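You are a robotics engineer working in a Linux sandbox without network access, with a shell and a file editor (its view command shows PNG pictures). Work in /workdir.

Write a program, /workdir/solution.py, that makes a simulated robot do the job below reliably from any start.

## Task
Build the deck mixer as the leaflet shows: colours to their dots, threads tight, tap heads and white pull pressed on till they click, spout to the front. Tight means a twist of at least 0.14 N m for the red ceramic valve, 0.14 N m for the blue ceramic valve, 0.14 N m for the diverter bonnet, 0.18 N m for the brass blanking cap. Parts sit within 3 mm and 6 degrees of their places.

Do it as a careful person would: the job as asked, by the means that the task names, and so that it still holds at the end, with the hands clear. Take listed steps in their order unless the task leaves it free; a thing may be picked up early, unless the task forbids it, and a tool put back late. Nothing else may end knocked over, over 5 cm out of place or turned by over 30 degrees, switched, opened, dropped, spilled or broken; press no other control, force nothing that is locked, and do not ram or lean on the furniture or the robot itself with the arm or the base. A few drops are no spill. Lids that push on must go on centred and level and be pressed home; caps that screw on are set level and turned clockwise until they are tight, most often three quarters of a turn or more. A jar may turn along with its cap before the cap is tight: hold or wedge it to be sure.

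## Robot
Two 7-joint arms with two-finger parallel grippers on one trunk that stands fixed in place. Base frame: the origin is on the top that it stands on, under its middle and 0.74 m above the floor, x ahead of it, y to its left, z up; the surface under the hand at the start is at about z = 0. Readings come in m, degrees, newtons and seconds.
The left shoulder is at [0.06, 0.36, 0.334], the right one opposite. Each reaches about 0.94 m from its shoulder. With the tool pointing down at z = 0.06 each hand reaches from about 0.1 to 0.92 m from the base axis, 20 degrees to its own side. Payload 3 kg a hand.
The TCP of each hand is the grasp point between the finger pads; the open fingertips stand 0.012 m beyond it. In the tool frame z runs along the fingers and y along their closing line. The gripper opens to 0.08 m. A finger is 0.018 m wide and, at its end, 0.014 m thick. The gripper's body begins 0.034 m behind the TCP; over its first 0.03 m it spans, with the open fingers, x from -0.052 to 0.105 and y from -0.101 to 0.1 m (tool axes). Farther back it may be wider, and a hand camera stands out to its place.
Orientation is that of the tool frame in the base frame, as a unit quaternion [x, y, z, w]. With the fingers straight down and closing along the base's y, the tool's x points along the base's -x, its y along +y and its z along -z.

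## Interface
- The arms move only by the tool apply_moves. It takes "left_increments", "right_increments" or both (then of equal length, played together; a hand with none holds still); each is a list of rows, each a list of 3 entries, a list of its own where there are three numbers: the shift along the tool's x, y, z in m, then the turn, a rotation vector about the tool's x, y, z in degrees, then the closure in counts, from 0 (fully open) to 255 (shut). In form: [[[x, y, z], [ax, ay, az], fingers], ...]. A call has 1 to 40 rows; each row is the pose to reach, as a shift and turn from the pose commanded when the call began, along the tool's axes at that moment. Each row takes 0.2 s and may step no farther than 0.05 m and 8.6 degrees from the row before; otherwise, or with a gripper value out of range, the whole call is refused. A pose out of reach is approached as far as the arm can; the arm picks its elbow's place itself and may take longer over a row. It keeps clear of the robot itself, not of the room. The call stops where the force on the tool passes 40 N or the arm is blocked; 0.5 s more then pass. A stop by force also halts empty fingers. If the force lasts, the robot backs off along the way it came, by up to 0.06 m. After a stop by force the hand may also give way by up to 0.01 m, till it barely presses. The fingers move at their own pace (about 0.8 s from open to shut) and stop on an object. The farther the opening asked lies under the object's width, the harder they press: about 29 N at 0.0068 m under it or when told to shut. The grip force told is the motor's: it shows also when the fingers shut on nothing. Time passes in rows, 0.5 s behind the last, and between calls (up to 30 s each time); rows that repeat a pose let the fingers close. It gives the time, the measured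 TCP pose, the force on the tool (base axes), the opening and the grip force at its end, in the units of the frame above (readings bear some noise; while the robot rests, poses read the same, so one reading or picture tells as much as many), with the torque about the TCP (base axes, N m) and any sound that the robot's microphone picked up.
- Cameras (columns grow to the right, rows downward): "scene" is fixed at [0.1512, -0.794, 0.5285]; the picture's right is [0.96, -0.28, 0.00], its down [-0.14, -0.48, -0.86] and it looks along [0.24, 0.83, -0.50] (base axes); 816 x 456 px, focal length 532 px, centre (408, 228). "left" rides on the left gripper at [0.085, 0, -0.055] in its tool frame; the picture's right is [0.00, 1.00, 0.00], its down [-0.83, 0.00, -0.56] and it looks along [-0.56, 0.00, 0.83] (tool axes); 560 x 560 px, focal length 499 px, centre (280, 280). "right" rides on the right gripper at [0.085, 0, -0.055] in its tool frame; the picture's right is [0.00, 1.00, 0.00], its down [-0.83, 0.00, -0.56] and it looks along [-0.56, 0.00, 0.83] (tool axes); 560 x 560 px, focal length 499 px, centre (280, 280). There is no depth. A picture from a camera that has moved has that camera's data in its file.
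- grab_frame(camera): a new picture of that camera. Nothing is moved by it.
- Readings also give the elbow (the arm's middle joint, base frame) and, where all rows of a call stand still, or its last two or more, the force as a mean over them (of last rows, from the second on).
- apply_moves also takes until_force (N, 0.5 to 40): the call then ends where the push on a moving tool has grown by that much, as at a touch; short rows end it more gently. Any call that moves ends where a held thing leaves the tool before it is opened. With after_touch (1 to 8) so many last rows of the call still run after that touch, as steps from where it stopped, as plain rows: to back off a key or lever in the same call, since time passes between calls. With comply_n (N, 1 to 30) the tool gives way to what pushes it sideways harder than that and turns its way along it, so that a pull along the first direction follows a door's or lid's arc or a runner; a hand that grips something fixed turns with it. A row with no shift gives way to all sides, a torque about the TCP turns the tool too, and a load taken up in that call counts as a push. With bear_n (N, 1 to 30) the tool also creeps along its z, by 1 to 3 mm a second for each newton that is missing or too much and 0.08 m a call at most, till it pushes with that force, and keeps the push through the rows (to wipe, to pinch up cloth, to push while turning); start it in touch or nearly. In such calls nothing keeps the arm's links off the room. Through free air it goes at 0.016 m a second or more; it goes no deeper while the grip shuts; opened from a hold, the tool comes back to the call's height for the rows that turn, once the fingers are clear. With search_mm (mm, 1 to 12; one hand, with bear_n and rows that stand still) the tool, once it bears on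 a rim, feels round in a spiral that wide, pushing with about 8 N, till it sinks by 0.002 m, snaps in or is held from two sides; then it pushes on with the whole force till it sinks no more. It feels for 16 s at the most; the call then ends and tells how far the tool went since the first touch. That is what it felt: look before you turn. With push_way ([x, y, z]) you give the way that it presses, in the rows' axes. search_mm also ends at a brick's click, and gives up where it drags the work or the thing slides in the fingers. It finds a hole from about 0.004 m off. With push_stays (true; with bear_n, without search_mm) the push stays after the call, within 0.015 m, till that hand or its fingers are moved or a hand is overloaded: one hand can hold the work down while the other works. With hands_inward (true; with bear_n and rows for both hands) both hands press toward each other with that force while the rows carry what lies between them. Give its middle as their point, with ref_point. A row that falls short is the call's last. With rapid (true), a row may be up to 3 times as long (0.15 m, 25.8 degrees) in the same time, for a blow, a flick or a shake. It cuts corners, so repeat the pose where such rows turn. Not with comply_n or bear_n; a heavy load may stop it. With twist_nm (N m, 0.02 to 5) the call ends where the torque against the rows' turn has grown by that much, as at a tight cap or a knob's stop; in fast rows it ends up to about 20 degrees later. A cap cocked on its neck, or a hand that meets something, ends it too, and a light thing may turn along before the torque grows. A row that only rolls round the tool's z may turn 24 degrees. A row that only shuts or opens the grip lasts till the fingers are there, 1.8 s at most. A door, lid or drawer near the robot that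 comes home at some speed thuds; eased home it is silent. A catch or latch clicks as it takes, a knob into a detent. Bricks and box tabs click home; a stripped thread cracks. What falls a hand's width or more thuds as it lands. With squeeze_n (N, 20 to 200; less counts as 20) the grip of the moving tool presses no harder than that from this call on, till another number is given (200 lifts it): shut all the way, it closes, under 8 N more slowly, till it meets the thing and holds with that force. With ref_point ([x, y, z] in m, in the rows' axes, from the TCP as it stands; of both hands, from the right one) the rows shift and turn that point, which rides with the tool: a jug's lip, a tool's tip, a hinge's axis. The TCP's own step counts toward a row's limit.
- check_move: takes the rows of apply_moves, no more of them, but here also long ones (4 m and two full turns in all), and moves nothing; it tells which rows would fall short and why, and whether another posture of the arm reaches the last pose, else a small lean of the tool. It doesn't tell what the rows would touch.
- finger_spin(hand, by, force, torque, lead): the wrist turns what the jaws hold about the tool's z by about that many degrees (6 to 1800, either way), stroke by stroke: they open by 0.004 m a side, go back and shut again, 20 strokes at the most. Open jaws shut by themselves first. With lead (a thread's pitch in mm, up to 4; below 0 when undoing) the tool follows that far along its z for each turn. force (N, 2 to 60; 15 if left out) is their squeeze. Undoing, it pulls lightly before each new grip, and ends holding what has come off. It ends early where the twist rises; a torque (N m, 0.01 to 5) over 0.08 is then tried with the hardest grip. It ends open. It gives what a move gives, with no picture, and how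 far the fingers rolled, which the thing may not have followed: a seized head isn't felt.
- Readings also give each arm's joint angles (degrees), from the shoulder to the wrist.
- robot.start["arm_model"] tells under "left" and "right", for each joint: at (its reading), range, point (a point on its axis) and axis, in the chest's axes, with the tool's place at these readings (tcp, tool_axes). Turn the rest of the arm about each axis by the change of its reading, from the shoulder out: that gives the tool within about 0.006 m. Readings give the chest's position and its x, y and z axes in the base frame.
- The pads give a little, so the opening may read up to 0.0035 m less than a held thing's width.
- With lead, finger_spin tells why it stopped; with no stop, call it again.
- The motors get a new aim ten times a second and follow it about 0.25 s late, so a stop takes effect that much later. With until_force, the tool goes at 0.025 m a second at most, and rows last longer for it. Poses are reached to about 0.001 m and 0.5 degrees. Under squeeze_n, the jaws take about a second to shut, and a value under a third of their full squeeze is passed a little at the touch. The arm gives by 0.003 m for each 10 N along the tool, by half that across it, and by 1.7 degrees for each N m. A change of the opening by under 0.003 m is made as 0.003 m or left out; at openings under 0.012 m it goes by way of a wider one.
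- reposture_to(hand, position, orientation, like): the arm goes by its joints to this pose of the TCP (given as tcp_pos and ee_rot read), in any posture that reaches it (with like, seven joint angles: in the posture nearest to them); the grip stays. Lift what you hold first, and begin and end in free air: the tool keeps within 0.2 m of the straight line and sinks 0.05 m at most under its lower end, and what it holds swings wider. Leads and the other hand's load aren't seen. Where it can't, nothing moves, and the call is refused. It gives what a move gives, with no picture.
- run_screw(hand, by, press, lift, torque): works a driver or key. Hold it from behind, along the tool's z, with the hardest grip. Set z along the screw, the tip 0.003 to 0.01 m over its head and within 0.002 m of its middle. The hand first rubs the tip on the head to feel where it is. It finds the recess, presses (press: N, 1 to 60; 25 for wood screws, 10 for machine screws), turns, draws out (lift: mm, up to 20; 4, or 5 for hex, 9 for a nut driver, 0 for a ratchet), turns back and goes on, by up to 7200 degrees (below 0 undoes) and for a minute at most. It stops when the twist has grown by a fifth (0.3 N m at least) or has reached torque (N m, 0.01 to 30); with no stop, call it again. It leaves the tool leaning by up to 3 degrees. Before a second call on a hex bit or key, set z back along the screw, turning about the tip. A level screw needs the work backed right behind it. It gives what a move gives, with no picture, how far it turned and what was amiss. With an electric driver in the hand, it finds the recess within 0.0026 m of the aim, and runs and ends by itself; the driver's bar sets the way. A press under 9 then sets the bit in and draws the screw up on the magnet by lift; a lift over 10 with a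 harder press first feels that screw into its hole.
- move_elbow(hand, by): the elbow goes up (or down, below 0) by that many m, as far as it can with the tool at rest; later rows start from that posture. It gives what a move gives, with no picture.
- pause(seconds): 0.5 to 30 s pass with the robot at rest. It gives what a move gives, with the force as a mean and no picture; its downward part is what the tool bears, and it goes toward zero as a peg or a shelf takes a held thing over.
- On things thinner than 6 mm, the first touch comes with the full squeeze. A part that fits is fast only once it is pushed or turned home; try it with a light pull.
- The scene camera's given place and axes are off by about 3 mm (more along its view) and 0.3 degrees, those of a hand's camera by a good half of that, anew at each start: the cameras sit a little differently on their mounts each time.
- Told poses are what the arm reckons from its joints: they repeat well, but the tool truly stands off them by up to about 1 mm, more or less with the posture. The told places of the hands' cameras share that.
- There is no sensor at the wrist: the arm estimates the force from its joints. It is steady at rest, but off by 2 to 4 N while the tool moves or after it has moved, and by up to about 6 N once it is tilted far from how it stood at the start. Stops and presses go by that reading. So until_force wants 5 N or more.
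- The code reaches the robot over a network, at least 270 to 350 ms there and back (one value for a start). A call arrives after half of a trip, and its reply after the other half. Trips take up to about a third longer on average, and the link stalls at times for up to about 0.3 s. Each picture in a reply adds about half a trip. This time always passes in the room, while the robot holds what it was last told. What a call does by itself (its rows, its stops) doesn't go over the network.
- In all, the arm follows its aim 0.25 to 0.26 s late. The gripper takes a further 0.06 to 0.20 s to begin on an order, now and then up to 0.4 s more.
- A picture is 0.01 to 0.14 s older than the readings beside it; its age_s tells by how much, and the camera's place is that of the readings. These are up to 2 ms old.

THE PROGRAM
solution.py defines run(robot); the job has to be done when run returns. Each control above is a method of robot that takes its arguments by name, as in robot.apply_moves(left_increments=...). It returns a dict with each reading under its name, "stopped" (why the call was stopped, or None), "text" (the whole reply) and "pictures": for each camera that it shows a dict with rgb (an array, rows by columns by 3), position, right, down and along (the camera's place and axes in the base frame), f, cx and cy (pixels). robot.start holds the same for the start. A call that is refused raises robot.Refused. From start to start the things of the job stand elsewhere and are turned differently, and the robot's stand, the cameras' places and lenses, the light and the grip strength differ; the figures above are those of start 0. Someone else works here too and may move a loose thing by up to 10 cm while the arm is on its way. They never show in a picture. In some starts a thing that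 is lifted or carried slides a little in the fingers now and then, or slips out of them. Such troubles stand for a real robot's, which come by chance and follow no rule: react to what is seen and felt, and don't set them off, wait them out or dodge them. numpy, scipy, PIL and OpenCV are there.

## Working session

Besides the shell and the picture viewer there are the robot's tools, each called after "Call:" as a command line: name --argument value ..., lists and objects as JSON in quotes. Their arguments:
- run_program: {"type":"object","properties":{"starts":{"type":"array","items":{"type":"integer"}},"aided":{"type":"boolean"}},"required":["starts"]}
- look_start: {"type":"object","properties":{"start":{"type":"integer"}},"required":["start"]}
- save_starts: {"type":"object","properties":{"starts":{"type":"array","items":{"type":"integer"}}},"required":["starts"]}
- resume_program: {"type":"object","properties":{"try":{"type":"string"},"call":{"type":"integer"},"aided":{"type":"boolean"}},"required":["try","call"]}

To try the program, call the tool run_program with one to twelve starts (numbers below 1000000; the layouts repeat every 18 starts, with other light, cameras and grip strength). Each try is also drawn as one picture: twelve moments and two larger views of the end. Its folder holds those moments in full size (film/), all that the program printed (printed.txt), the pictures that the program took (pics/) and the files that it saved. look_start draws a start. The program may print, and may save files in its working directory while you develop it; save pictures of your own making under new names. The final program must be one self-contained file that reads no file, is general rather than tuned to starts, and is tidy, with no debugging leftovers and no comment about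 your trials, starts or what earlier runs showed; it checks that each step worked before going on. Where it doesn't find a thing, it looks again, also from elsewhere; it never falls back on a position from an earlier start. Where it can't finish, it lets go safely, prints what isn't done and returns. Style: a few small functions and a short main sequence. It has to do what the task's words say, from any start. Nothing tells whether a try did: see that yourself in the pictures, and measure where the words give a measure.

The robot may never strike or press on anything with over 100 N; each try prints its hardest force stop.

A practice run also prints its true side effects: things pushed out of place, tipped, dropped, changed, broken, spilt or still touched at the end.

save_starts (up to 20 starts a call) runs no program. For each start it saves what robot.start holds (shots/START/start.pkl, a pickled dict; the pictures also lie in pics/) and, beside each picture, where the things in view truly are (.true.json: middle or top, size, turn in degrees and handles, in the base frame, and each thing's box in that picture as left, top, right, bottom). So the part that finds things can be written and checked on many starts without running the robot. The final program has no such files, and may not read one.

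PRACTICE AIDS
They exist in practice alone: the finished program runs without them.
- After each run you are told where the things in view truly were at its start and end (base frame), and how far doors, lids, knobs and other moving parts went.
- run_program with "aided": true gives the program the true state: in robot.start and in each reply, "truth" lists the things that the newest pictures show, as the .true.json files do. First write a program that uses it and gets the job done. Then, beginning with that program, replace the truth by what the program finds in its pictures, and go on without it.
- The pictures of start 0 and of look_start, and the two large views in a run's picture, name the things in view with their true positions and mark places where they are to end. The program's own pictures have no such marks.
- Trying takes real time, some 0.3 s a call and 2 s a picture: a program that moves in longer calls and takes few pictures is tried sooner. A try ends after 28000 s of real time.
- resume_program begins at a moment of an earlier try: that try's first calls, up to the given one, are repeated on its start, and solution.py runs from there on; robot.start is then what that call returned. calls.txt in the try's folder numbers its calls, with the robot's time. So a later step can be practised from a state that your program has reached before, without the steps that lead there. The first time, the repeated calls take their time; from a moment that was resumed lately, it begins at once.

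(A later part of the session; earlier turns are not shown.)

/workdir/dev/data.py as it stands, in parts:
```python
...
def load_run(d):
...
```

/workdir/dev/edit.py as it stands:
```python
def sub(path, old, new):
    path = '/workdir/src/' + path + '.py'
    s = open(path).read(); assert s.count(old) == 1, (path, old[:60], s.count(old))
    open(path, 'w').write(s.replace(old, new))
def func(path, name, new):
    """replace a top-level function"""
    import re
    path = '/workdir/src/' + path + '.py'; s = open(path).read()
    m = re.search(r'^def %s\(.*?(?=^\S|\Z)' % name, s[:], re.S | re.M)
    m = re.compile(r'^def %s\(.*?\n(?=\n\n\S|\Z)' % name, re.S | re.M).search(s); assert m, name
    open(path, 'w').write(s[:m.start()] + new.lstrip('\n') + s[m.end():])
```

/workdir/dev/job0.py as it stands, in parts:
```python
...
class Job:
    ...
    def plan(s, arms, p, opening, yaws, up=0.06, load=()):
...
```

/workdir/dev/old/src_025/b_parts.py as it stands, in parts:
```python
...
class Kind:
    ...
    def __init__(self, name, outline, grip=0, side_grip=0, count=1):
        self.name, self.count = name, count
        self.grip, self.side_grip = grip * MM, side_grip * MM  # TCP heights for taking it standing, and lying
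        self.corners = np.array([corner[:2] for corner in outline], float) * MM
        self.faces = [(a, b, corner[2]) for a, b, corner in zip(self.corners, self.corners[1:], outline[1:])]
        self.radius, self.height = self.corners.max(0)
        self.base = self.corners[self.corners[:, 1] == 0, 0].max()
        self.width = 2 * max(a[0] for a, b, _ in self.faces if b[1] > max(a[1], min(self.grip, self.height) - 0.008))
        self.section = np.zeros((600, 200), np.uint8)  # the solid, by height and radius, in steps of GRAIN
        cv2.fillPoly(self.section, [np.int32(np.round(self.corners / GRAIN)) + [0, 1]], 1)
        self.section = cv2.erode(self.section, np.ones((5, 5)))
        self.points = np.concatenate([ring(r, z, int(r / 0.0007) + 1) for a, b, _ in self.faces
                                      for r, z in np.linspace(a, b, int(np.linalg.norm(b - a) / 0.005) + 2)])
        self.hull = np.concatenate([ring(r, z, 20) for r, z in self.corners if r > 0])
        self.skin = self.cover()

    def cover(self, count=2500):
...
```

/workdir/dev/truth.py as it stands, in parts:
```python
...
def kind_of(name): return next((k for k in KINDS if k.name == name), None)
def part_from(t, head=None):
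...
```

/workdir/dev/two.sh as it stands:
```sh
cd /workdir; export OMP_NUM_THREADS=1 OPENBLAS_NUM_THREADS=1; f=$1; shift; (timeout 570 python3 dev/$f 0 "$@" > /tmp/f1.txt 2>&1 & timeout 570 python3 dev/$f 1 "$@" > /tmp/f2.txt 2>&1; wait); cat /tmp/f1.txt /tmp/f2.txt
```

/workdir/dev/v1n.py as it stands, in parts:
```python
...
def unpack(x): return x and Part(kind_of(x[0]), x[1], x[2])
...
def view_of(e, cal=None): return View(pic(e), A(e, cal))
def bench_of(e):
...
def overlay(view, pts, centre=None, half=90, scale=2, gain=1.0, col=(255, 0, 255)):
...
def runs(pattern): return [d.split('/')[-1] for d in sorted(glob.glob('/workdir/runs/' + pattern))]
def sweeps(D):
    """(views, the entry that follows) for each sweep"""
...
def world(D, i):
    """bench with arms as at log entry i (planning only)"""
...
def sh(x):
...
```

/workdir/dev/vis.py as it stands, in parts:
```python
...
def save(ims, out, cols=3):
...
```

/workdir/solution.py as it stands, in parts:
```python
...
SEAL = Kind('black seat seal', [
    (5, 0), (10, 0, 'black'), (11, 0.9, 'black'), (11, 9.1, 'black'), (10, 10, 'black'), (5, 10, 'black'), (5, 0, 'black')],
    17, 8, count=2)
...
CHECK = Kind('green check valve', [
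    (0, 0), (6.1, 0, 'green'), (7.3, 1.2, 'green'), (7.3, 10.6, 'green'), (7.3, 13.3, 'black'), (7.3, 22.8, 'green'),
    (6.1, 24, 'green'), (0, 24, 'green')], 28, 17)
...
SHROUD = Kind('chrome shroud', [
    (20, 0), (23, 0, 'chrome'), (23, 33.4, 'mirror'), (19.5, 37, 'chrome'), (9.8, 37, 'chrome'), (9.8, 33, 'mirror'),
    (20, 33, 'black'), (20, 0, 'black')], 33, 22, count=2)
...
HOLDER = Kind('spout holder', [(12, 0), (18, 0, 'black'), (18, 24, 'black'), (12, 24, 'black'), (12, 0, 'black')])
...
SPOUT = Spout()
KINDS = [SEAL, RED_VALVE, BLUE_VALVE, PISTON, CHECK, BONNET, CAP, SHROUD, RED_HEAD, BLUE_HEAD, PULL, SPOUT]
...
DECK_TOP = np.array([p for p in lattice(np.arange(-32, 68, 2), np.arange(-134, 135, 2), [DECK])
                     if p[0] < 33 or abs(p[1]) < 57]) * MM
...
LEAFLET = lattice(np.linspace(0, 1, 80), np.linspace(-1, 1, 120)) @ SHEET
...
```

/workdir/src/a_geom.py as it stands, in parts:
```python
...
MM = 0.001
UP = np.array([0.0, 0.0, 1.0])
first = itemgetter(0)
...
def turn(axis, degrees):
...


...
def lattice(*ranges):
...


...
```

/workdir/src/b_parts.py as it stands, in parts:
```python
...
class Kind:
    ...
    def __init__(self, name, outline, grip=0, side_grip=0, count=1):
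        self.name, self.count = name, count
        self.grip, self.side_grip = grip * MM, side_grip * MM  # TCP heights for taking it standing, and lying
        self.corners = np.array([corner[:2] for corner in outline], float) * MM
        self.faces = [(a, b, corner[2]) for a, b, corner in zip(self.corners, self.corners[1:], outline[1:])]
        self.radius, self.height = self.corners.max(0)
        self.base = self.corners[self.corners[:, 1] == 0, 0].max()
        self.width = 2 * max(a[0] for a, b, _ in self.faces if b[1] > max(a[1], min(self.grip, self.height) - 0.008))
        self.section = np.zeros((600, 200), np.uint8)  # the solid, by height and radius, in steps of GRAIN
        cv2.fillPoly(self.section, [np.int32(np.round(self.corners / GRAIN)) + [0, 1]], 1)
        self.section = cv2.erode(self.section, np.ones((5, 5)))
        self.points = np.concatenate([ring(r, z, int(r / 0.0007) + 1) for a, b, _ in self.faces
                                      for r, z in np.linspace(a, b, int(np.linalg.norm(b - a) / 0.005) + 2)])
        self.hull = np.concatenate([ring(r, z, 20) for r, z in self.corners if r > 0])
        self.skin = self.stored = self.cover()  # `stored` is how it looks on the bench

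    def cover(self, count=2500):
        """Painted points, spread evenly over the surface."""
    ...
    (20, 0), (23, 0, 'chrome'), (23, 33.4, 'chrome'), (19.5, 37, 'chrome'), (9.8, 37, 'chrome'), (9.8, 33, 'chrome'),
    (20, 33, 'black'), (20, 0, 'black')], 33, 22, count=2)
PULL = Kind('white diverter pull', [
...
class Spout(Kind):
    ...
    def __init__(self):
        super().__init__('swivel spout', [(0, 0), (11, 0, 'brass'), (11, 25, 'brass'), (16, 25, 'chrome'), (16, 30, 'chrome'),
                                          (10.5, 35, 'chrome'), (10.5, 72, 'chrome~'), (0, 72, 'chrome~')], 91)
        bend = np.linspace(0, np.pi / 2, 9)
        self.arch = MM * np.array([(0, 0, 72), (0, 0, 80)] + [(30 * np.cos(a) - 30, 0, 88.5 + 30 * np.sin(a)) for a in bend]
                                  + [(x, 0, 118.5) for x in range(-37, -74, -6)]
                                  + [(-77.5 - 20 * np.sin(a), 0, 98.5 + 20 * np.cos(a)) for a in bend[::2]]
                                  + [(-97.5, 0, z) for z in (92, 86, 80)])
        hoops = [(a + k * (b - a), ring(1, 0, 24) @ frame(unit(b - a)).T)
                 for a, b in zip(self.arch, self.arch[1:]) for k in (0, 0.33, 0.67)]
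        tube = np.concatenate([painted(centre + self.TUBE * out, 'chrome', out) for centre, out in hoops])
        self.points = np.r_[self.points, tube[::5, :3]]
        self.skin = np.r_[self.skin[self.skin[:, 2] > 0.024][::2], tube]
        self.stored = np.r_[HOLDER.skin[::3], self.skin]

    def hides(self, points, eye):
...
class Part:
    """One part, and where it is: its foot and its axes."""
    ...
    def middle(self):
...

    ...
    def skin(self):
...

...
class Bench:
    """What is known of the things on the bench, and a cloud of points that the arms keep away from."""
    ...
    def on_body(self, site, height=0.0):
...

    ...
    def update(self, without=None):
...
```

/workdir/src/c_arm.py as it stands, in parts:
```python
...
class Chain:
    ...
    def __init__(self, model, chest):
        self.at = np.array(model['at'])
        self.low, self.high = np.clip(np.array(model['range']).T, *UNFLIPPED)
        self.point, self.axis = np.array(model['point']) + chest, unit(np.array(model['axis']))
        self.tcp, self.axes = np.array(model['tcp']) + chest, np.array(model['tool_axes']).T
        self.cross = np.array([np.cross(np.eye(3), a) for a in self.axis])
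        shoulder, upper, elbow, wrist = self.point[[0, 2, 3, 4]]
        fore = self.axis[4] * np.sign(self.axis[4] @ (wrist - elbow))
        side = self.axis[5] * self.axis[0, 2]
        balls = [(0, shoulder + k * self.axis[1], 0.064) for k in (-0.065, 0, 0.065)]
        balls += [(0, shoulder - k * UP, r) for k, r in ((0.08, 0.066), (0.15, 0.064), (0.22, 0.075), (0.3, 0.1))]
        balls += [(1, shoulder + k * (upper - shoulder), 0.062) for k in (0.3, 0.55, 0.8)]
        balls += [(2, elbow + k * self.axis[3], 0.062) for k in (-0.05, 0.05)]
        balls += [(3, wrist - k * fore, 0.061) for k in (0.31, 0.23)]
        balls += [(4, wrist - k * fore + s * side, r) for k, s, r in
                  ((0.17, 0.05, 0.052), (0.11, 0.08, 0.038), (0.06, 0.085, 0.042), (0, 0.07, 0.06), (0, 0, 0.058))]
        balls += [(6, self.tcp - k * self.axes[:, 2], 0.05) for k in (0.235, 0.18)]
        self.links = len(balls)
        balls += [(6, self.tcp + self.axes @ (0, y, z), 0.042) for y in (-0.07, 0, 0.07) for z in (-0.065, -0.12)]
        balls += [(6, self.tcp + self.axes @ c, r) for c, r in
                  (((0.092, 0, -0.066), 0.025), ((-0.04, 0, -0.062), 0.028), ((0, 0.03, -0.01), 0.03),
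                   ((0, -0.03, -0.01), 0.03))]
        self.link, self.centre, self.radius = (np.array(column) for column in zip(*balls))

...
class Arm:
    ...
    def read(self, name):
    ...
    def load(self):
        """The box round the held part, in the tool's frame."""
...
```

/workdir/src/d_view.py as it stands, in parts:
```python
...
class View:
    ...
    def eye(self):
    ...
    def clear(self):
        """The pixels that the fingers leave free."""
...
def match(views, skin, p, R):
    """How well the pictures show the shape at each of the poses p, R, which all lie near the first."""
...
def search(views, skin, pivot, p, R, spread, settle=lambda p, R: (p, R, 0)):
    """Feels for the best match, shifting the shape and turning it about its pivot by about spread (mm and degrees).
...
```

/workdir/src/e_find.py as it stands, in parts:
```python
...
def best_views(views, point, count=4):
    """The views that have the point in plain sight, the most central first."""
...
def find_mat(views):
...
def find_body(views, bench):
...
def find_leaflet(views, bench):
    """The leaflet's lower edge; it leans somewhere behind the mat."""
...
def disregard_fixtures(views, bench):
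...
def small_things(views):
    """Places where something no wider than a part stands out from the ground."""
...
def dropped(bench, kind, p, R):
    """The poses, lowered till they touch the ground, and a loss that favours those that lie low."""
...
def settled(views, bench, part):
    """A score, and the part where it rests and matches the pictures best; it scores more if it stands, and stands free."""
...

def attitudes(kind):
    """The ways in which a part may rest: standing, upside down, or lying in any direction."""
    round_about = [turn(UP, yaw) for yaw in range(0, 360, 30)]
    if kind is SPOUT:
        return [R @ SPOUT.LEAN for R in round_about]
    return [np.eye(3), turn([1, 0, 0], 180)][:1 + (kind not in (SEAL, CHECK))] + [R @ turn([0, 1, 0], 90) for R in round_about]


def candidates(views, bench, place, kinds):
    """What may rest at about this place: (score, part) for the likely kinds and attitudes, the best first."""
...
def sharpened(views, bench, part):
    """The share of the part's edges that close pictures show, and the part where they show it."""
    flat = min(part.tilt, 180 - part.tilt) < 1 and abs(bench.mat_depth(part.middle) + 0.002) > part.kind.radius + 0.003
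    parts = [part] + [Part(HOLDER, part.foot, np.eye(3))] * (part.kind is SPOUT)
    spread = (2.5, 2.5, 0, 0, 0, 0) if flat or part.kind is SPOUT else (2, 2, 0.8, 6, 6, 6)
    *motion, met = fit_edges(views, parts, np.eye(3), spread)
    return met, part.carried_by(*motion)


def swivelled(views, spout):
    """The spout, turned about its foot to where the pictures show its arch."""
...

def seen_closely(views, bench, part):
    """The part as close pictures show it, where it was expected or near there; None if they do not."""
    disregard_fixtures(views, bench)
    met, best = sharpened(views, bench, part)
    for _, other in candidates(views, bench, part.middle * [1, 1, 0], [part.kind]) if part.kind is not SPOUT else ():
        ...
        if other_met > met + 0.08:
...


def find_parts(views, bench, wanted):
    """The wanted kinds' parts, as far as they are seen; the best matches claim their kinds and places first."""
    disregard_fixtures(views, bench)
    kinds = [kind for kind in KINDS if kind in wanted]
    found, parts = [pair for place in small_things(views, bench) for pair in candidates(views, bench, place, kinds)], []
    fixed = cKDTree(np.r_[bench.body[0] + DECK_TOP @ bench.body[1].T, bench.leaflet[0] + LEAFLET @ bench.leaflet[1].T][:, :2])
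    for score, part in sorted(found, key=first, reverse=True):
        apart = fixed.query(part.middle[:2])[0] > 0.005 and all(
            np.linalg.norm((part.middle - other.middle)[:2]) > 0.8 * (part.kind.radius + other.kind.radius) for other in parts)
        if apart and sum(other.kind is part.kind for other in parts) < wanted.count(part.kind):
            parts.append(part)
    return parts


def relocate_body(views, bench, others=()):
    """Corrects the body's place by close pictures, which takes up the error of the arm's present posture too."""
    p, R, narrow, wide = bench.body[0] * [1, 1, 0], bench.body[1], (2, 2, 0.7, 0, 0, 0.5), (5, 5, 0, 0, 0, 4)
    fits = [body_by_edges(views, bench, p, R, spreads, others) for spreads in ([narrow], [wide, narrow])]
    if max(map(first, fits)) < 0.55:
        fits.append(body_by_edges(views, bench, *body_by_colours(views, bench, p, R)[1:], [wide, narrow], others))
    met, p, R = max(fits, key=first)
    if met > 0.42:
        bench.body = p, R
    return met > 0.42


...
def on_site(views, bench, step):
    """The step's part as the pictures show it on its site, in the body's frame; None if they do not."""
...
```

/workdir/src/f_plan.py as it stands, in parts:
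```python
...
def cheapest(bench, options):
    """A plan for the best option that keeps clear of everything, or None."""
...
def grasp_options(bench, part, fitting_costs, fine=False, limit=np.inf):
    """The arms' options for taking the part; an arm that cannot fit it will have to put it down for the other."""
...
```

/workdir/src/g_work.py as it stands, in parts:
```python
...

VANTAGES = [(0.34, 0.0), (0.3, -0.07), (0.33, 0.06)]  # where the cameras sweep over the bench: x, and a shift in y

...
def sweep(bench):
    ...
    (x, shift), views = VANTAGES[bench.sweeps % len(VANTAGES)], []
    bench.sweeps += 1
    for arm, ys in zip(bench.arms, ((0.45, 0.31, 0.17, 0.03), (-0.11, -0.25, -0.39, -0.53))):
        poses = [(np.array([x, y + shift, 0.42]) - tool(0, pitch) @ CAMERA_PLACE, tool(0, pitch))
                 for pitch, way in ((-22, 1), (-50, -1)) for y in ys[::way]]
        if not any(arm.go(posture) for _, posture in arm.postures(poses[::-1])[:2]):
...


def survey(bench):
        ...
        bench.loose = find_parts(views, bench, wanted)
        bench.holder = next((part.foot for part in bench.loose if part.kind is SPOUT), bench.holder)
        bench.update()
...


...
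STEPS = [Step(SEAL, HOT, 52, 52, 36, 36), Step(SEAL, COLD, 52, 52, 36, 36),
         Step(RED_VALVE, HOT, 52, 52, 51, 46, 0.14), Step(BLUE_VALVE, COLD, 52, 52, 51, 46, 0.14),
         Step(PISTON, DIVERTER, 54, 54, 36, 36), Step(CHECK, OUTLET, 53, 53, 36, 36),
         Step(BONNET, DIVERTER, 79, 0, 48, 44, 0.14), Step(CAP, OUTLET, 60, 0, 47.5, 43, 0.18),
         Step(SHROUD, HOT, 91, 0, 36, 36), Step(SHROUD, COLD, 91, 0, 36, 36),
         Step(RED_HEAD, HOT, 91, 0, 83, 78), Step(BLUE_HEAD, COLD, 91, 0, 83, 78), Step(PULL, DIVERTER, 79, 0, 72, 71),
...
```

```bash
cd /workdir; cat > dev/s2.py <<'E'
import pickle, numpy as np
out = pickle.load(open('/tmp/c0.pkl', 'rb')) + pickle.load(open('/tmp/c1.pkl', 'rb'))
right = [o for o in out if o[2] == o[8] and o[7] < 8 and abs(o[5] - o[9]) < 35 or o[2] == o[8] == 'swivel spout' and o[7] < 20]
false = [o for o in out if o[7] > 35]
for k in sorted({o[2] for o in out}):
    R = [o for o in right if o[2] == k]; F = sorted([o for o in false if o[2] == k], key=lambda o: -o[3])
    print(k, len(R), 'score', np.percentile([o[3] for o in R], [0, 5, 50]).round(), 'met', np.percentile([o[4] for o in R], [0, 5, 50]).round(2))
    for o in F[:4]: print('      false', o[0], o[1], o[3], o[4], o[5], o[6])
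print('false met', np.percentile([o[4] for o in false], [50, 90, 99, 100]), len(false))
print('weak right', [o for o in right if o[4] < 0.45])
# wrong kind or attitude beating the right one at a place
for o in out:
    if o[7] < 20 and o not in right if False else (o[7] < 20 and not any(o is x for x in right)):
        R = [x for x in right if x[:2] == o[:2] and np.abs(x[6] - o[6])[:2].max() < 25]
        best = max(R, key=lambda x: x[3]) if R else None
        if best is None or o[3] > 0.9 * best[3]: print('rival', o[0], o[1], o[2], o[3], o[4], o[5], 'vs', o[8], o[9], best and best[3:6])
E
python3 dev/s2.py
```

```text
black seat seal 36 score [1386. 1606. 1835.] met [0.59 0.68 0.79]
blue ceramic valve 38 score [1733. 2029. 3336.] met [0.54 0.56 0.66]
      false 029_start132 0 1354 0.14 112 [294.  44.  18.]
      false 029_start139 0 1348 0.16 90 [ 278. -244.   20.]
      false 029_start139 0 1337 0.16 91 [ 278. -217.   20.]
      false 029_start139 0 1319 0.19 94 [ 276. -244.   20.]
blue tap head 31 score [ 879. 2958. 5387.] met [0.53 0.56 0.63]
      false 028_start126 0 1270 0.13 91 [671. 521.  21.]
      false 028_start126 0 1251 0.13 92 [670. 520.  21.]
      false 029_start136 0 1116 0.13 91 [673. 472.  21.]
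      false 029_start136 0 1025 0.11 97 [667. 478.  22.]
brass blanking cap 23 score [3786. 4020. 4424.] met [0.49 0.51 0.61]
      false 029_start132 0 1777 0.17 0 [289.  50.  16.]
      false 029_start139 0 1767 0.15 0 [ 281. -229.   16.]
      false 028_start129 0 1580 0.14 0 [ 294. -156.   16.]
      false 028_start127 0 1524 0.18 131 [ 294. -119.   25.]
chrome shroud 55 score [4222. 4887. 6052.] met [0.51 0.56 0.66]
      false 029_start138 0 2264 0.13 91 [ 608. -290.   23.]
      false 029_start138 0 2251 0.16 0 [ 621. -290.   18.]
      false 028_start126 0 1645 0.13 0 [683. 524.  18.]
      false 028_start126 0 1569 0.12 180 [681. 523.  18.]
diverter bonnet 23 score [2470. 2987. 3359.] met [0.48 0.53 0.6 ]
      false 028_start126 0 1179 0.14 78 [664. 524.  18.]
      false 029_start136 0 874 0.14 90 [674. 472.  17.]
      false 028_start126 0 852 0.13 64 [655. 525.  19.]
      false 029_start133 53 780 0.14 87 [674. 417.  18.]
diverter piston 23 score [ 807.  848. 1093.] met [0.55 0.61 0.72]
      false 029_start139 0 782 0.21 95 [ 270. -210.   13.]
      false 029_start139 0 776 0.18 103 [ 271. -287.   14.]
      false 029_start139 0 770 0.18 99 [ 269. -287.   13.]
      false 028_start127 0 735 0.26 99 [278. -18.  13.]
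green check valve 24 score [ 691.  946. 1182.] met [0.51 0.53 0.61]
red ceramic valve 27 score [1807. 1941. 2998.] met [0.62 0.64 0.69]
      false 029_start139 0 1469 0.16 108 [ 278. -243.   19.]
      false 029_start139 0 1464 0.2 103 [ 275. -241.   19.]
      false 029_start132 0 1442 0.07 110 [293.  59.  18.]
      false 029_start132 0 1431 0.14 113 [294.  45.  18.]
red tap head 28 score [4676. 4798. 5109.] met [0.52 0.59 0.67]
      false 028_start126 0 1241 0.13 88 [672. 520.  21.]
      false 028_start126 0 1192 0.13 88 [671. 522.  21.]
      false 029_start136 0 1176 0.13 92 [673. 471.  21.]
      false 028_start126 0 1107 0.09 100 [669. 468.  22.]
swivel spout 31 score [4797. 5161. 6517.] met [0.49 0.5  0.54]
      false 029_start131 0 4231 0.12 3 [ 339. -302.   43.]
      false 029_start138 0 3966 0.19 3 [ 284. -349.   43.]
      false 029_start130 0 3773 0.15 3 [ 284. -349.   43.]
      false 029_start140 0 3394 0.08 3 [ 336. -201.   43.]
white diverter pull 31 score [1861. 2071. 2242.] met [0.58 0.62 0.72]
      false 029_start138 84 863 0.16 0 [ 610. -274.    9.]
      false 029_start137 0 818 0.16 0 [ 673. -330.    9.]
      false 029_start138 84 758 0.15 75 [ 602. -274.   12.]
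      false 029_start137 0 739 0.17 180 [ 669. -329.    9.]
false met [0.20999999 0.34       0.46000001 0.54000002] 813
weak right []
rival 028_start126 0 white diverter pull 2145 0.51 180 vs white diverter pull 0 (2336, np.float32(0.82), 0)
rival 028_start128 0 brass blanking cap 3866 0.38 180 vs brass blanking cap 0 (4237, np.float32(0.67), 0)
rival 028_start128 0 red ceramic valve 2599 0.75 112 vs blue ceramic valve 113 (2849, np.float32(0.75), 113)
rival 028_start128 81 white diverter pull 2080 0.55 180 vs white diverter pull 0 (2248, np.float32(0.77), 0)
rival 028_start128 103 white diverter pull 2047 0.5 180 vs white diverter pull 0 (2206, np.float32(0.75), 0)
rival 029_start130 0 white diverter pull 2060 0.43 180 vs white diverter pull 0 (2255, np.float32(0.65), 0)
rival 029_start132 0 white diverter pull 1972 0.43 180 vs white diverter pull 0 (2163, np.float32(0.7), 0)
rival 029_start132 41 white diverter pull 2103 0.44 180 vs white diverter pull 0 (2270, np.float32(0.69), 0)
rival 029_start132 41 brass blanking cap 730 0.47 108 vs black seat seal 0 None
rival 029_start132 60 brass blanking cap 3859 0.34 180 vs brass blanking cap 0 (4283, np.float32(0.63), 0)
rival 029_start134 0 brass blanking cap 3442 0.33 180 vs brass blanking cap 0 (3786, np.float32(0.49), 0)
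rival 029_start134 0 white diverter pull 2057 0.51 180 vs white diverter pull 0 (2242, np.float32(0.79), 0)
rival 029_start134 22 brass blanking cap 3837 0.37 180 vs brass blanking cap 0 (4191, np.float32(0.54), 0)
rival 029_start134 22 white diverter pull 2083 0.56 180 vs white diverter pull 0 (2302, np.float32(0.78), 0)
rival 029_start136 73 white diverter pull 2076 0.55 180 vs white diverter pull 0 (2303, np.float32(0.85), 0)
rival 029_start136 73 chrome shroud 4445 0.58 0 vs chrome shroud 180 None
rival 029_start136 73 chrome shroud 3798 0.42 90 vs chrome shroud 180 None
rival 029_start136 73 chrome shroud 3548 0.43 90 vs chrome shroud 180 None
rival 029_start136 100 chrome shroud 3859 0.49 77 vs chrome shroud 90 (4222, np.float32(0.53), 89)
rival 029_start136 100 white diverter pull 2123 0.5 180 vs white diverter pull 0 (2340, np.float32(0.82), 0)
rival 029_start138 84 white diverter pull 2052 0.48 180 vs white diverter pull 0 (2239, np.float32(0.74), 0)
rival 029_start138 120 white diverter pull 2005 0.48 180 vs white diverter pull 0 (2208, np.float32(0.72), 0)
rival 029_start140 0 white diverter pull 2126 0.49 180 vs white diverter pull 0 (2318, np.float32(0.74), 0)
rival 028_start127 0 white diverter pull 2049 0.47 180 vs white diverter pull 0 (2231, np.float32(0.74), 0)
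rival 028_start127 22 white diverter pull 2182 0.54 180 vs white diverter pull 0 (2341, np.float32(0.72), 0)
rival 028_start127 22 chrome shroud 4880 0.3 89 vs chrome shroud 0 None
rival 028_start127 22 chrome shroud 4727 0.3 88 vs chrome shroud 0 None
rival 028_start127 67 brass blanking cap 4261 0.42 180 vs brass blanking cap 0 (4719, np.float32(0.72), 0)
rival 028_start127 67 white diverter pull 2140 0.49 180 vs white diverter pull 0 (2316, np.float32(0.75), 0)
rival 028_start129 0 brass blanking cap 3994 0.36 180 vs brass blanking cap 0 (4424, np.float32(0.67), 0)
rival 029_start131 0 white diverter pull 2048 0.47 180 vs white diverter pull 0 (2224, np.float32(0.73), 0)
rival 029_start133 0 white diverter pull 1965 0.45 180 vs white diverter pull 0 (2154, np.float32(0.67), 0)
rival 029_start133 32 white diverter pull 1777 0.5 180 vs white diverter pull 0 (1861, np.float32(0.64), 0)
rival 029_start133 32 blue ceramic valve 458 0.22 81 vs black seat seal 0 None
rival 029_start133 53 white diverter pull 1831 0.47 180 vs white diverter pull 0 (1996, np.float32(0.67), 0)
rival 029_start135 0 brass blanking cap 3845 0.33 180 vs brass blanking cap 0 (4266, np.float32(0.61), 0)
rival 029_start135 0 white diverter pull 2116 0.48 180 vs white diverter pull 0 (2310, np.float32(0.69), 0)
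rival 029_start137 0 brass blanking cap 3880 0.37 180 vs brass blanking cap 0 (4311, np.float32(0.66), 0)
rival 029_start137 0 white diverter pull 2009 0.49 180 vs white diverter pull 0 (2191, np.float32(0.76), 0)
rival 029_start139 107 white diverter pull 2048 0.51 180 vs white diverter pull 0 (2242, np.float32(0.7), 0)
rival 029_start141 0 white diverter pull 2073 0.46 180 vs white diverter pull 0 (2251, np.float32(0.69), 0)
```

```bash
cd /workdir; cat > dev/s1.py <<'E'
exec(open('/workdir/dev/v1n.py').read())
ims = []
for r, at, tilt in (('029_start136', 73, 180), ('028_start127', 22, 0)):
    D = load_run(r); views = dict(sweeps(D))[at]; e = D['log'][at]
    b = Bench(); b.fitted = [unpack(x) for x in e['fitted']]; b.mat = find_mat(views); b.body = find_body(views, b); b.leaflet = find_leaflet(views, b); disregard_fixtures(views, b)
    T = [t for x in D['log'][at:at + 16] for t in x['truth'] if t['name'] == 'chrome shroud' and t['tilt'] == tilt and t['centre'][2] < 0.03]
    t = min(T, key=lambda t: t['centre'][0]) if tilt == 0 else T[0]; true = part_from(t); print(t['centre'])
    vs = best_views(views, true.middle)
    for R in attitudes(SHROUD)[:2]:
        p = Part(SHROUD, true.middle - R[:, 2] * 0.0185, R); s, p = settled(vs, b, p); print(int(s), sh(p), sharpened(vs, b, p)[0])
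    print([(int(s), sh(p)) for s, p in candidates(views, b, true.middle * [1, 1, 0], [SHROUD])])
    places = small_things(views); print(places[np.linalg.norm(places - true.middle, axis=1) < 0.06])
    ims += [overlay(v, true.middle[None], half=60, scale=4) for v in vs] + [np.zeros((480, 480, 3), np.uint8)] * (4 - len(vs))
vis.save(ims, '/tmp/a.png', 4)
E
python3 dev/s1.py
```

```text
[0.231, 0.116, 0.025]
4345 <chrome shroud mid [228.6 115.6  24.5] tilt 0.0 hd 0> 0.5806537
2390 <chrome shroud mid [229.5 116.8  24.5] tilt 180.0 hd 0> 0.76287067
[(4345, '<chrome shroud mid [228.6 115.6  24.5] tilt 0.0 hd 0>'), (3974, '<chrome shroud mid [230.1 116.6  28.9] tilt 90.3 hd 32>'), (3847, '<chrome shroud mid [231.  115.7  29.6] tilt 92.6 hd -54>')]
[[0.22 0.12 0.  ]]
[0.082, 0.092, 0.019]
6347 <chrome shroud mid [82.6 92.1 18.5] tilt 0.0 hd 0> 0.6486565
3011 <chrome shroud mid [86.9 88.9 18.5] tilt 180.0 hd 0> 0.4034235
[(6347, '<chrome shroud mid [82.6 92.1 18.5] tilt 0.0 hd 0>'), (4893, '<chrome shroud mid [89.7 92.  23.7] tilt 87.6 hd 17>'), (4889, '<chrome shroud mid [88.2 92.9 23. ] tilt 90.0 hd 17>')]
[[0.1  0.09 0.  ]]
```

View /tmp/a.png

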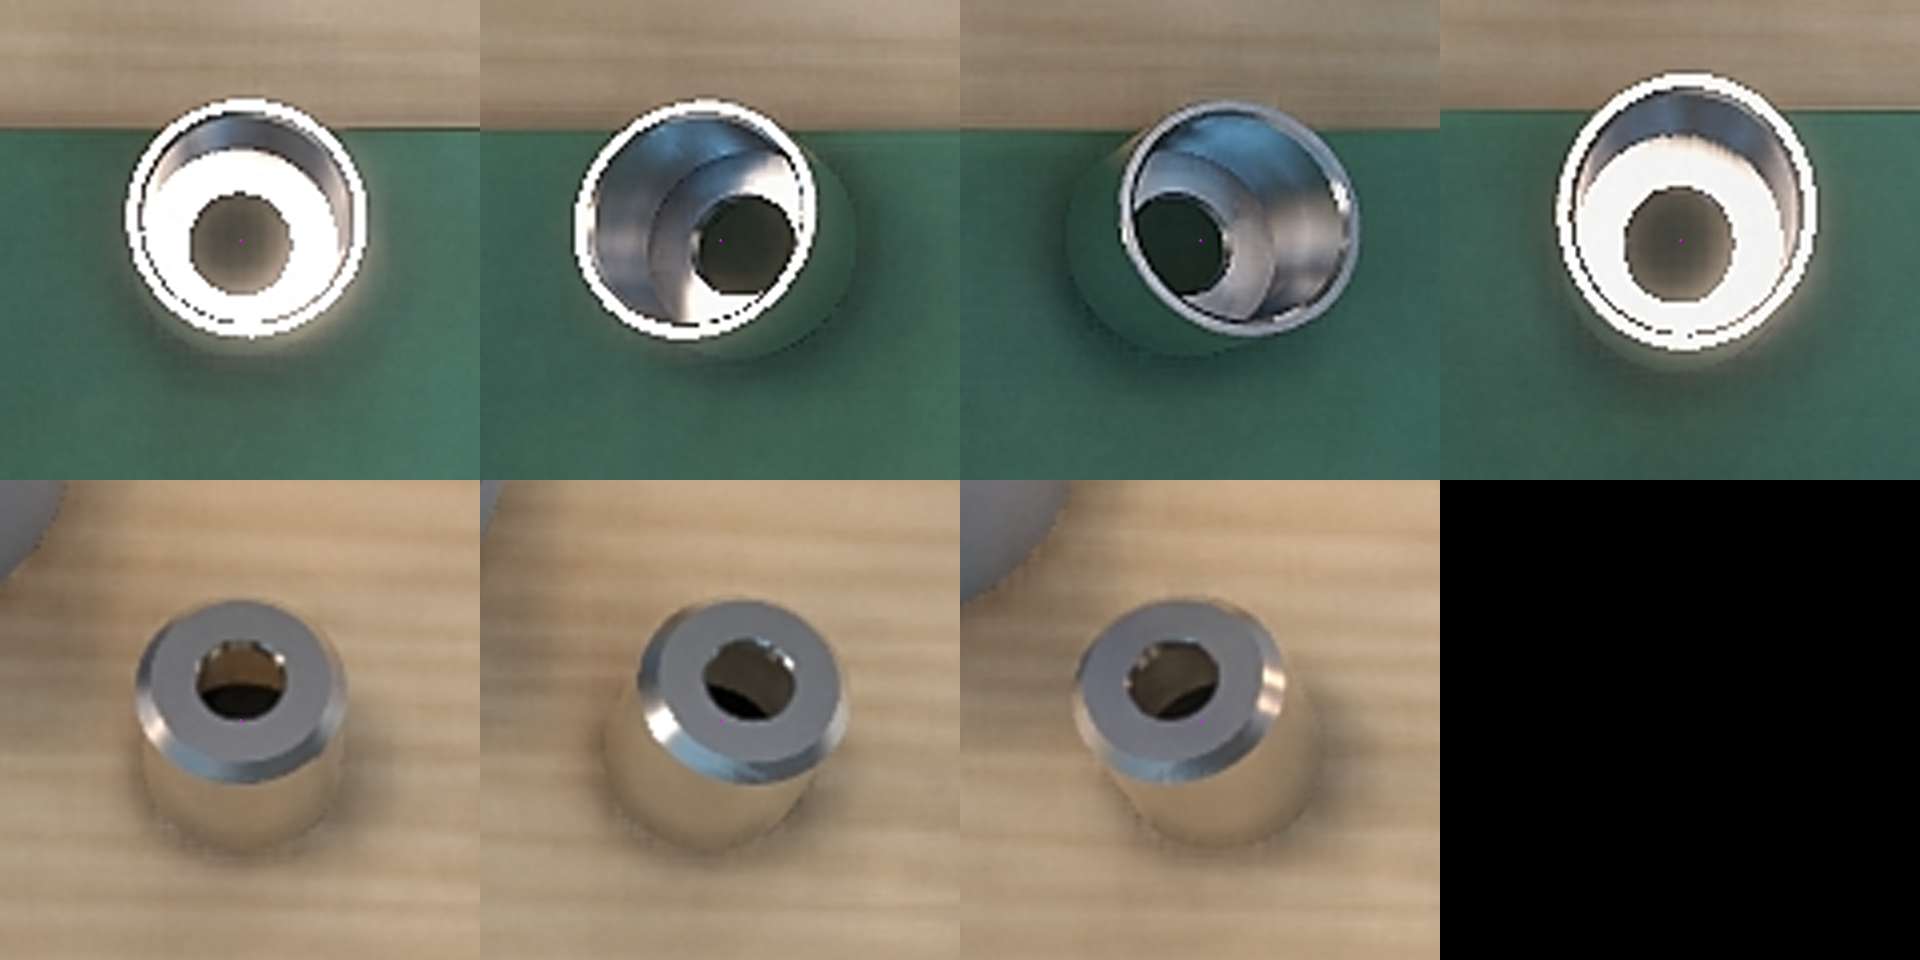

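```bash
cd /workdir; python3 - <<'E'
exec(open('/workdir/dev/edit.py').read())
sub('b_parts', "(20, 33, 'black'), (20, 0, 'black')]", "(20, 33, 'chrome'), (20, 0, 'chrome')]")
sub('b_parts', '''        self.skin = self.stored = self.cover()  # `stored` is how it looks on the bench
''', '''        self.skin = self.cover()
''')
sub('b_parts', '''        self.points = np.r_[self.points, tube[::5, :3]]
        self.skin = np.r_[self.skin[self.skin[:, 2] > 0.024][::2], tube]
        self.stored = np.r_[HOLDER.skin[::3], self.skin]
''', '''        self.points, self.hull = np.r_[self.points, tube[::5, :3]], np.r_[self.hull, tube[::7, :3]]
        self.skin = np.r_[self.skin[::2], tube]
        self.in_holder = np.r_[HOLDER.skin[::3], self.skin[self.skin[:, 2] > HOLDER.height]]
''')
func('e_find', 'settled', '''
def resting_skin(kind, axes):
    return SPOUT.in_holder if kind is SPOUT and axes[2, 2] > 0.7 else kind.skin


def settled(views, bench, part):
    """A score, and the part where it rests and matches the pictures' colours best."""
    kind, tilt = part.kind, 10 * part.lies
    rest = dropped if part.lies or kind is SPOUT else stood
    score, *pose = search(views, resting_skin(kind, part.axes), UP * kind.height / 2, part.foot, part.axes,
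                          np.array([3, 3, 0, tilt, tilt, 12]), lambda p, R: rest(bench, kind, p, R))
    return score, Part(kind, *pose)
''')
func('e_find', 'attitudes', '''
def attitudes(kind):
    """The ways in which a part may rest, in groups: standing, upside down, and lying in any direction."""
    round_about = [turn(UP, yaw) for yaw in range(0, 360, 15 if kind is SPOUT else 30)]
    if kind is SPOUT:
        return [[R @ tip for R in round_about] for tip in (SPOUT.LEAN, turn([1, 0, 0], 90), turn([1, 0, 0], -90))]
    inverted = [[turn([1, 0, 0], 180)]] * (kind not in (SEAL, CHECK))
    return [[np.eye(3)]] + inverted + [[R @ turn([0, 1, 0], 90) for R in half] for half in (round_about[:6], round_about[6:])]
''')
func('e_find', 'candidates', '''
def guesses(views, bench, place, kind):
    """How a part of this kind may rest at about this place: (score, part) for each group of attitudes, the best first."""
    shifts = lattice(*[[0, -1, 1, -2, 2, -3, 3]] * 2, [0]) * max(0.004, 0.3 * kind.radius)

    def guess(R):
        p, Rs = place + shifts - R[:, 2] * kind.height / 2, np.tile(R, (len(shifts), 1, 1))
        p[:, 2] = dropped(bench, kind, p[:1], Rs[:1])[0][0, 2]
        scores = match(views[:3], resting_skin(kind, R), p, Rs)
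        return scores.max(), Part(kind, p[scores.argmax()], R)

    return sorted((max(map(guess, group), key=first) for group in attitudes(kind)), key=first, reverse=True)
''')
sub('e_find', '''    parts = [part] + [Part(HOLDER, part.foot, np.eye(3))] * (part.kind is SPOUT)
''', '''    parts = [part] + [Part(HOLDER, part.foot, np.eye(3))] * (part.kind is SPOUT and not part.lies)
''')
sub('e_find', '''    """The share of the part's edges that close pictures show, and the part where they show it."""
''', '''    """The share of the part's edges that the pictures show, and the part where they show it."""
''')
func('e_find', 'seen_closely', '''
def recognised(views, bench, guessed):
    """The guess that the pictures bear out best: a score for its colours and edges, the share of edges met, and the part."""
    fits = []
    for score, part in (settled(views, bench, part) for score, part in guessed if score > 0.4 * guessed[0][0] > 0):
        met, part = sharpened(views, bench, part)
        fits.append((score * met ** 2, met, part))
    return max(fits, key=first, default=(0, 0, None))


def seen_closely(views, bench, part):
    """The part as close pictures show it, where it was expected or near there; None if they do not."""
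    disregard_fixtures(views, bench)
    fits = [sharpened(views, bench, part)]
    if part.kind is not SPOUT:
        _, met, other = recognised(views, bench, guesses(views, bench, part.middle * [1, 1, 0], part.kind))
        fits.append((met - 0.06, other))
    met, best = max(fits, key=first)
    if met > 0.33:
        return swivelled(views, best) if part.kind is SPOUT else best
''')
func('e_find', 'find_parts', '''
def find_parts(views, bench, wanted):
    """The wanted kinds' parts, as far as they are seen; the best matches claim their kinds and places first."""
    disregard_fixtures(views, bench)
    fixed = cKDTree(np.r_[bench.body[0] + DECK_TOP @ bench.body[1].T, bench.leaflet[0] + LEAFLET @ bench.leaflet[1].T][:, :2])
    queue, parts = [], []
    for place in small_things(views):
        seeing = best_views(views, place + UP * 0.015)
        for kind in dict.fromkeys(wanted) if seeing else ():
            guessed = guesses(seeing, bench, place, kind)
            queue.append((0.7 * guessed[0][0], guessed[0][1], (seeing, bench, guessed)))  # the most that it may come to
    while queue:
        queue.sort(key=first)
        score, part, unchecked = queue.pop()
        apart = fixed.query(part.middle[:2])[0] > 0.005 and all(
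            np.linalg.norm((part.middle - other.middle)[:2]) > 0.8 * (part.kind.radius + other.kind.radius) for other in parts)
        if score < 60 or not apart or sum(other.kind is part.kind for other in parts) == wanted.count(part.kind):
            continue
        if unchecked:
            score, met, part = recognised(*unchecked)
            queue += [(score, part, None)] * bool(met > 0.36)
        else:
            parts.append(part)
    return parts
''')
E
cat > dev/r2.py <<'E'
"""surveys and close looks of logged runs against the truth: r2.py HALF pattern [max sweeps]"""
exec(open('/workdir/dev/v1n.py').read())
_rec = recognised; REC = []
def recognised(*a):
    r = _rec(*a); REC.append(r); return r
for r in runs(sys.argv[2])[int(sys.argv[1])::2]:
    D = load_run(r)
    for n, (i, views) in enumerate(sweeps(D)):
        if n >= int((sys.argv + [3])[3]): break
        t0 = time.time(); e = D['log'][i]; b = Bench(); b.fitted = [unpack(x) for x in e['fitted']]; wanted = [s.kind for s in STEPS[len(b.fitted):]]; REC.clear()
        b.mat = find_mat(views); b.body = find_body(views, b); b.leaflet = find_leaflet(views, b); parts = find_parts(views, b, wanted)
        T = [t for x in D['log'][i:i + 16] for t in x['truth'] if 'yaw' in t and kind_of(t['name'])]; bad, errs = [], [0]
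        for p in parts:
            err, t = min([(np.linalg.norm(part_from(t).middle - p.middle) / MM, t) for t in T if t['name'] == p.kind.name] or [(999, dict(tilt=0))], key=first)
            dt = abs(t['tilt'] - p.tilt) if p.kind not in (SEAL, CHECK) else abs(min(t['tilt'], 180 - t['tilt']) - min(p.tilt, 180 - p.tilt))
            if err > 5 or dt > 12: bad.append((sh(p), round(err), t['tilt']))
            else: errs.append(err)
        mine = [x for x in REC if any(x[2] is p for p in parts)]
        print(r, i, len(parts), '/', len(wanted), 'err %.1f' % max(errs), 'least met %.2f score %.0f' % (min(x[1] for x in mine), min(x[0] for x in mine)) if mine else '', len(REC), 'checks %.0fs' % (time.time() - t0), bad or '', [k.name for k in set(wanted) if sum(p.kind is k for p in parts) < wanted.count(k)] or '', flush=True)
E
sh dev/two.sh r2.py '029*'
```

```text
029_start130 0 14 / 14 err 1.3 least met 0.56 score 330 22 checks 40s  
029_start132 0 14 / 14 err 1.9 least met 0.53 score 303 20 checks 44s  
029_start132 41 11 / 11 err 1.2 least met 0.56 score 427 15 checks 39s  
029_start132 60 11 / 11 err 1.7 least met 0.53 score 291 13 checks 35s  
029_start134 0 14 / 14 err 3.5 least met 0.49 score 330 19 checks 39s  
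029_start134 22 14 / 14 err 3.1 least met 0.54 score 219 19 checks 34s  
029_start136 0 14 / 14 err 1.4 least met 0.53 score 370 20 checks 43s  
029_start136 73 6 / 6 err 1.7 least met 0.53 score 1329 7 checks 24s  
029_start136 100 6 / 6 err 4.7 least met 0.53 score 1166 8 checks 25s  
029_start138 0 14 / 14 err 1.8 least met 0.51 score 276 21 checks 34s  
029_start138 84 6 / 6 err 1.8 least met 0.57 score 1105 8 checks 25s  
029_start138 120 3 / 3 err 2.8 least met 0.54 score 1053 3 checks 17s  
029_start140 0 14 / 14 err 1.6 least met 0.53 score 463 19 checks 38s  
029_start131 0 14 / 14 err 1.4 least met 0.57 score 454 14 checks 41s  
029_start133 0 14 / 14 err 2.3 least met 0.52 score 460 20 checks 43s  
029_start133 32 12 / 12 err 3.5 least met 0.53 score 473 16 checks 37s  
029_start133 53 12 / 12 err 3.3 least met 0.53 score 473 17 checks 41s  
029_start135 0 14 / 14 err 2.9 least met 0.52 score 433 21 checks 44s  
029_start137 0 14 / 14 err 1.5 least met 0.60 score 421 14 checks 41s  
029_start139 0 14 / 14 err 1.6 least met 0.50 score 344 24 checks 45s  
029_start139 107 3 / 3 err 1.8 least met 0.51 score 477 3 checks 21s  
029_start139 126 2 / 3 err 2.2 least met 0.54 score 664 7 checks 21s  ['blue tap head']
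029_start141 0 14 / 14 err 1.7 least met 0.57 score 393 16 checks 37s  
```

```bash
cd /workdir; cat > dev/r3.py <<'E'
"""close looks of logged runs against the truth: r3.py HALF pattern"""
exec(open('/workdir/dev/v1n.py').read())
from itertools import groupby
_cs = colour_share; CS = []
def colour_share(*a): CS.append(_cs(*a)); return CS[-1]
res, site = [], []
for r in runs(sys.argv[2])[int(sys.argv[1])::2]:
    D = load_run(r); L = D['log']
    for key, group in groupby(range(len(L)), lambda i: (L[i]['tag'], L[i]['step'], L[i]['hand'], tuple(np.round(L[i]['R'][:, 2], 1)), len(L[i]['loose']), L[i]['clock'] // 1e9)):
        idx = list(group); e = L[idx[0]]; idx = [i for i in idx if L[i]['clock'] - e['clock'] < 12][:3]; b = bench_of(e); step = STEPS[e['step']]
        if key[0].endswith('/take'):
            views = [view_of(L[i]) for i in idx]; aim = e['p'] + e['R'][:, 2] * 0.05
            part = min([x for x in b.loose if x.kind is step.kind], key=lambda x: np.linalg.norm(x.middle - aim))
            seen = seen_closely(views, b, part)
            T = [t for t in e['truth'] if t['name'] == step.kind.name]
            if not T: print(r, idx, 'absent', step.kind.name, sh(seen)); continue
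            t = min(T, key=lambda t: np.linalg.norm(part_from(t).middle - part.middle)); true = part_from(t)
            if not seen: print(r, idx, 'NOT SEEN', sh(part), 'moved', np.linalg.norm(true.middle - part.middle) / MM); continue
            err = np.linalg.norm(seen.middle - true.middle) / MM; res.append(err)
            if err > 3.5 or abs(seen.tilt - t['tilt']) > 10 and step.kind is not SEAL: print(r, idx, 'OFF', sh(seen), sh(true), t['tilt'])
        elif key[0].endswith('/inspect'):
            CS.clear(); views = [view_of(L[i]) for i in idx]; part = on_site(views, b, step)
            there = [t for t in e['truth'] if t['name'] == step.kind.name and np.linalg.norm((part_from(t).foot - b.on_body(step.site))[:2]) < 0.008]
            site.append((step.kind.name, bool(there), max(CS or [0])))
            if bool(there) != bool(part): print(r, idx, 'ON_SITE', step.kind.name, bool(there), sh(part), CS)
print('err', np.percentile(res, [50, 90, 100]), len(res))
for k in KINDS:
    for flag in (True, False):
        x = [c for n, t, c in site if n == k.name and t == flag]
        if x: print(k.name, flag, len(x), 'colour %.2f .. %.2f' % (min(x), max(x)))
E
sh dev/two.sh r3.py '029*'
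```

```text
029_start130 [17] NOT SEEN <black seat seal mid [ 204.4 -229.8   11. ] tilt 0.0 hd 0> moved 0.670250280953167
Traceback (most recent call last):
  File "/workdir/dev/r3.py", line 13, in <module>
    part = min([x for x in b.loose if x.kind is step.kind], key=lambda x: np.linalg.norm(x.middle - aim))
ValueError: min() iterable argument is empty
029_start131 [17] NOT SEEN <black seat seal mid [ 254.6 -180.5   11. ] tilt 0.0 hd 0> moved 0.5896330532976434
Traceback (most recent call last):
  File "/workdir/dev/r3.py", line 13, in <module>
    part = min([x for x in b.loose if x.kind is step.kind], key=lambda x: np.linalg.norm(x.middle - aim))
ValueError: min() iterable argument is empty
```

```bash
cd /workdir; sed -i "s|if key\[0\].endswith('/take'):|if key[0].endswith('/take') and not e['held']:|" dev/r3.py; sh dev/two.sh r3.py '029*'
```

```text
029_start134 [16, 17, 18] NOT SEEN <black seat seal mid [162.6  51.1   5. ] tilt 0.0 hd 0> moved 54.028558460889045
029_start136 [194, 195] NOT SEEN <chrome shroud mid [648.3 469.6  27. ] tilt 74.5 hd 100> moved 581.3313195755518
029_start136 [215, 216] NOT SEEN <chrome shroud mid [627.8 465.9  23. ] tilt 89.6 hd -76> moved 566.4288759229648
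029_start138 [78, 79, 80] NOT SEEN <chrome shroud mid [228.1 138.8  24.5] tilt 0.0 hd 0> moved 67.79104542519127
029_start138 [174] OFF <blue tap head mid [ 201.5 -363.9   19.5] tilt 0.0 hd 0> <blue tap head mid [ 205.  -365.    19.5] tilt 0.0 hd 0> 0
err [0.77 1.52 3.7 ] 91
black seat seal True 12 colour 0.90 .. 1.00
black seat seal False 1 colour 0.40 .. 0.40
red ceramic valve True 12 colour 0.78 .. 0.90
blue ceramic valve True 10 colour 0.78 .. 0.89
blue ceramic valve False 5 colour 0.23 .. 0.37
diverter piston True 5 colour 0.77 .. 0.91
green check valve True 5 colour 0.74 .. 0.85
diverter bonnet True 10 colour 0.79 .. 0.95
brass blanking cap True 10 colour 0.72 .. 0.85
chrome shroud True 9 colour 0.68 .. 0.82
chrome shroud False 9 colour 0.14 .. 0.30
red tap head True 8 colour 0.71 .. 0.81
blue tap head True 8 colour 0.77 .. 0.89
blue tap head False 3 colour 0.27 .. 0.31
white diverter pull True 8 colour 0.93 .. 0.99
swivel spout True 4 colour 0.80 .. 0.86
029_start133 [26, 27, 28] NOT SEEN <red ceramic valve mid [ 299.8 -422.7   14.5] tilt 89.5 hd 171> moved 85.11467321605723
err [0.96 1.68 2.45] 102
black seat seal True 12 colour 0.78 .. 1.00
red ceramic valve True 10 colour 0.76 .. 0.87
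red ceramic valve False 2 colour 0.34 .. 0.34
blue ceramic valve True 10 colour 0.80 .. 0.91
diverter piston True 5 colour 0.75 .. 0.87
green check valve True 5 colour 0.71 .. 0.80
diverter bonnet True 10 colour 0.70 .. 0.95
diverter bonnet False 1 colour 0.14 .. 0.14
brass blanking cap True 10 colour 0.72 .. 0.83
chrome shroud True 10 colour 0.72 .. 0.82
red tap head True 11 colour 0.76 .. 0.85
blue tap head True 8 colour 0.74 .. 0.83
blue tap head False 6 colour 0.28 .. 0.33
white diverter pull True 8 colour 0.95 .. 0.98
swivel spout True 5 colour 0.80 .. 0.89
```

```bash
cd /workdir; python3 - <<'E'
exec(open('/workdir/dev/edit.py').read())
sub('g_work', "VANTAGES = [(0.34, 0.0), (0.3, -0.07), (0.33, 0.06)]", "VANTAGES = [(0.34, 0.0), (0.3, -0.03), (0.33, 0.03)]")
sub('g_work', '''    bench.sweeps += 1
    for arm, ys in zip(bench.arms, ((0.45, 0.31, 0.17, 0.03), (-0.11, -0.25, -0.39, -0.53))):
        poses = [(np.array([x, y + shift, 0.42])''', '''    bench.sweeps += 1
    middle = bench.mat[0][1] if bench.mat else -0.04
    for arm, ys in zip(bench.arms, np.linspace(0.49, -0.49, 8).reshape(2, 4) + middle + shift):
        poses = [(np.array([x, y, 0.42])''')
sub('g_work', "if part.kind is SPOUT), bench.holder)", "if part.kind is SPOUT and not part.lies), bench.holder)")
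sub('c_arm', "(0.22, 0.075), (0.3, 0.1))]", "(0.22, 0.083), (0.3, 0.093))]")
E
cat > dev/s1.py <<'E'
exec(open('/workdir/dev/v1n.py').read())
r, i, name = [('029_start138', 116, 'blue tap head'), ('029_start132', 45, 'blue ceramic valve')][int(sys.argv[1])]
D = load_run(r); b, arm = world(D, i)
part = next(x for x in b.loose if x.kind.name == name); print(sh(part), [sh(x) for x in b.loose if x.kind is SPOUT])
costs = dict.fromkeys(b.arms, 1)
for fine in (False, True):
    t0 = time.time(); b.update(without=part); opts = list(grasp_options(b, part, costs, fine)); plan = cheapest(b, opts)
    print(fine, len(opts), plan and (round(plan.cost), sh(plan.option)), '%.0fs' % (time.time() - t0))
E
sh dev/two.sh s1.py
```

```text
<blue tap head mid [ 203.5 -366.8   19.5] tilt 0.0 hd 0> ['<swivel spout mid [ 388.6 -351.9   42.6] tilt 3.3 hd -180>']
False 768 (940, '<c352 left p [ 203.5 -366.8   28. ] yaw 150 lean 12 back 0.036>') 8s
True 4896 (763, '<c315 left p [ 203.5 -366.8   28. ] yaw 170 lean 15 back 0.060>') 46s
<blue ceramic valve mid [178.5 358.8  21.1] tilt 87.3 hd -134> ['<swivel spout mid [ 595.2 -211.9   36.6] tilt 3.3 hd -84>']
False 568 None 9s
True 1464 None 22s
```

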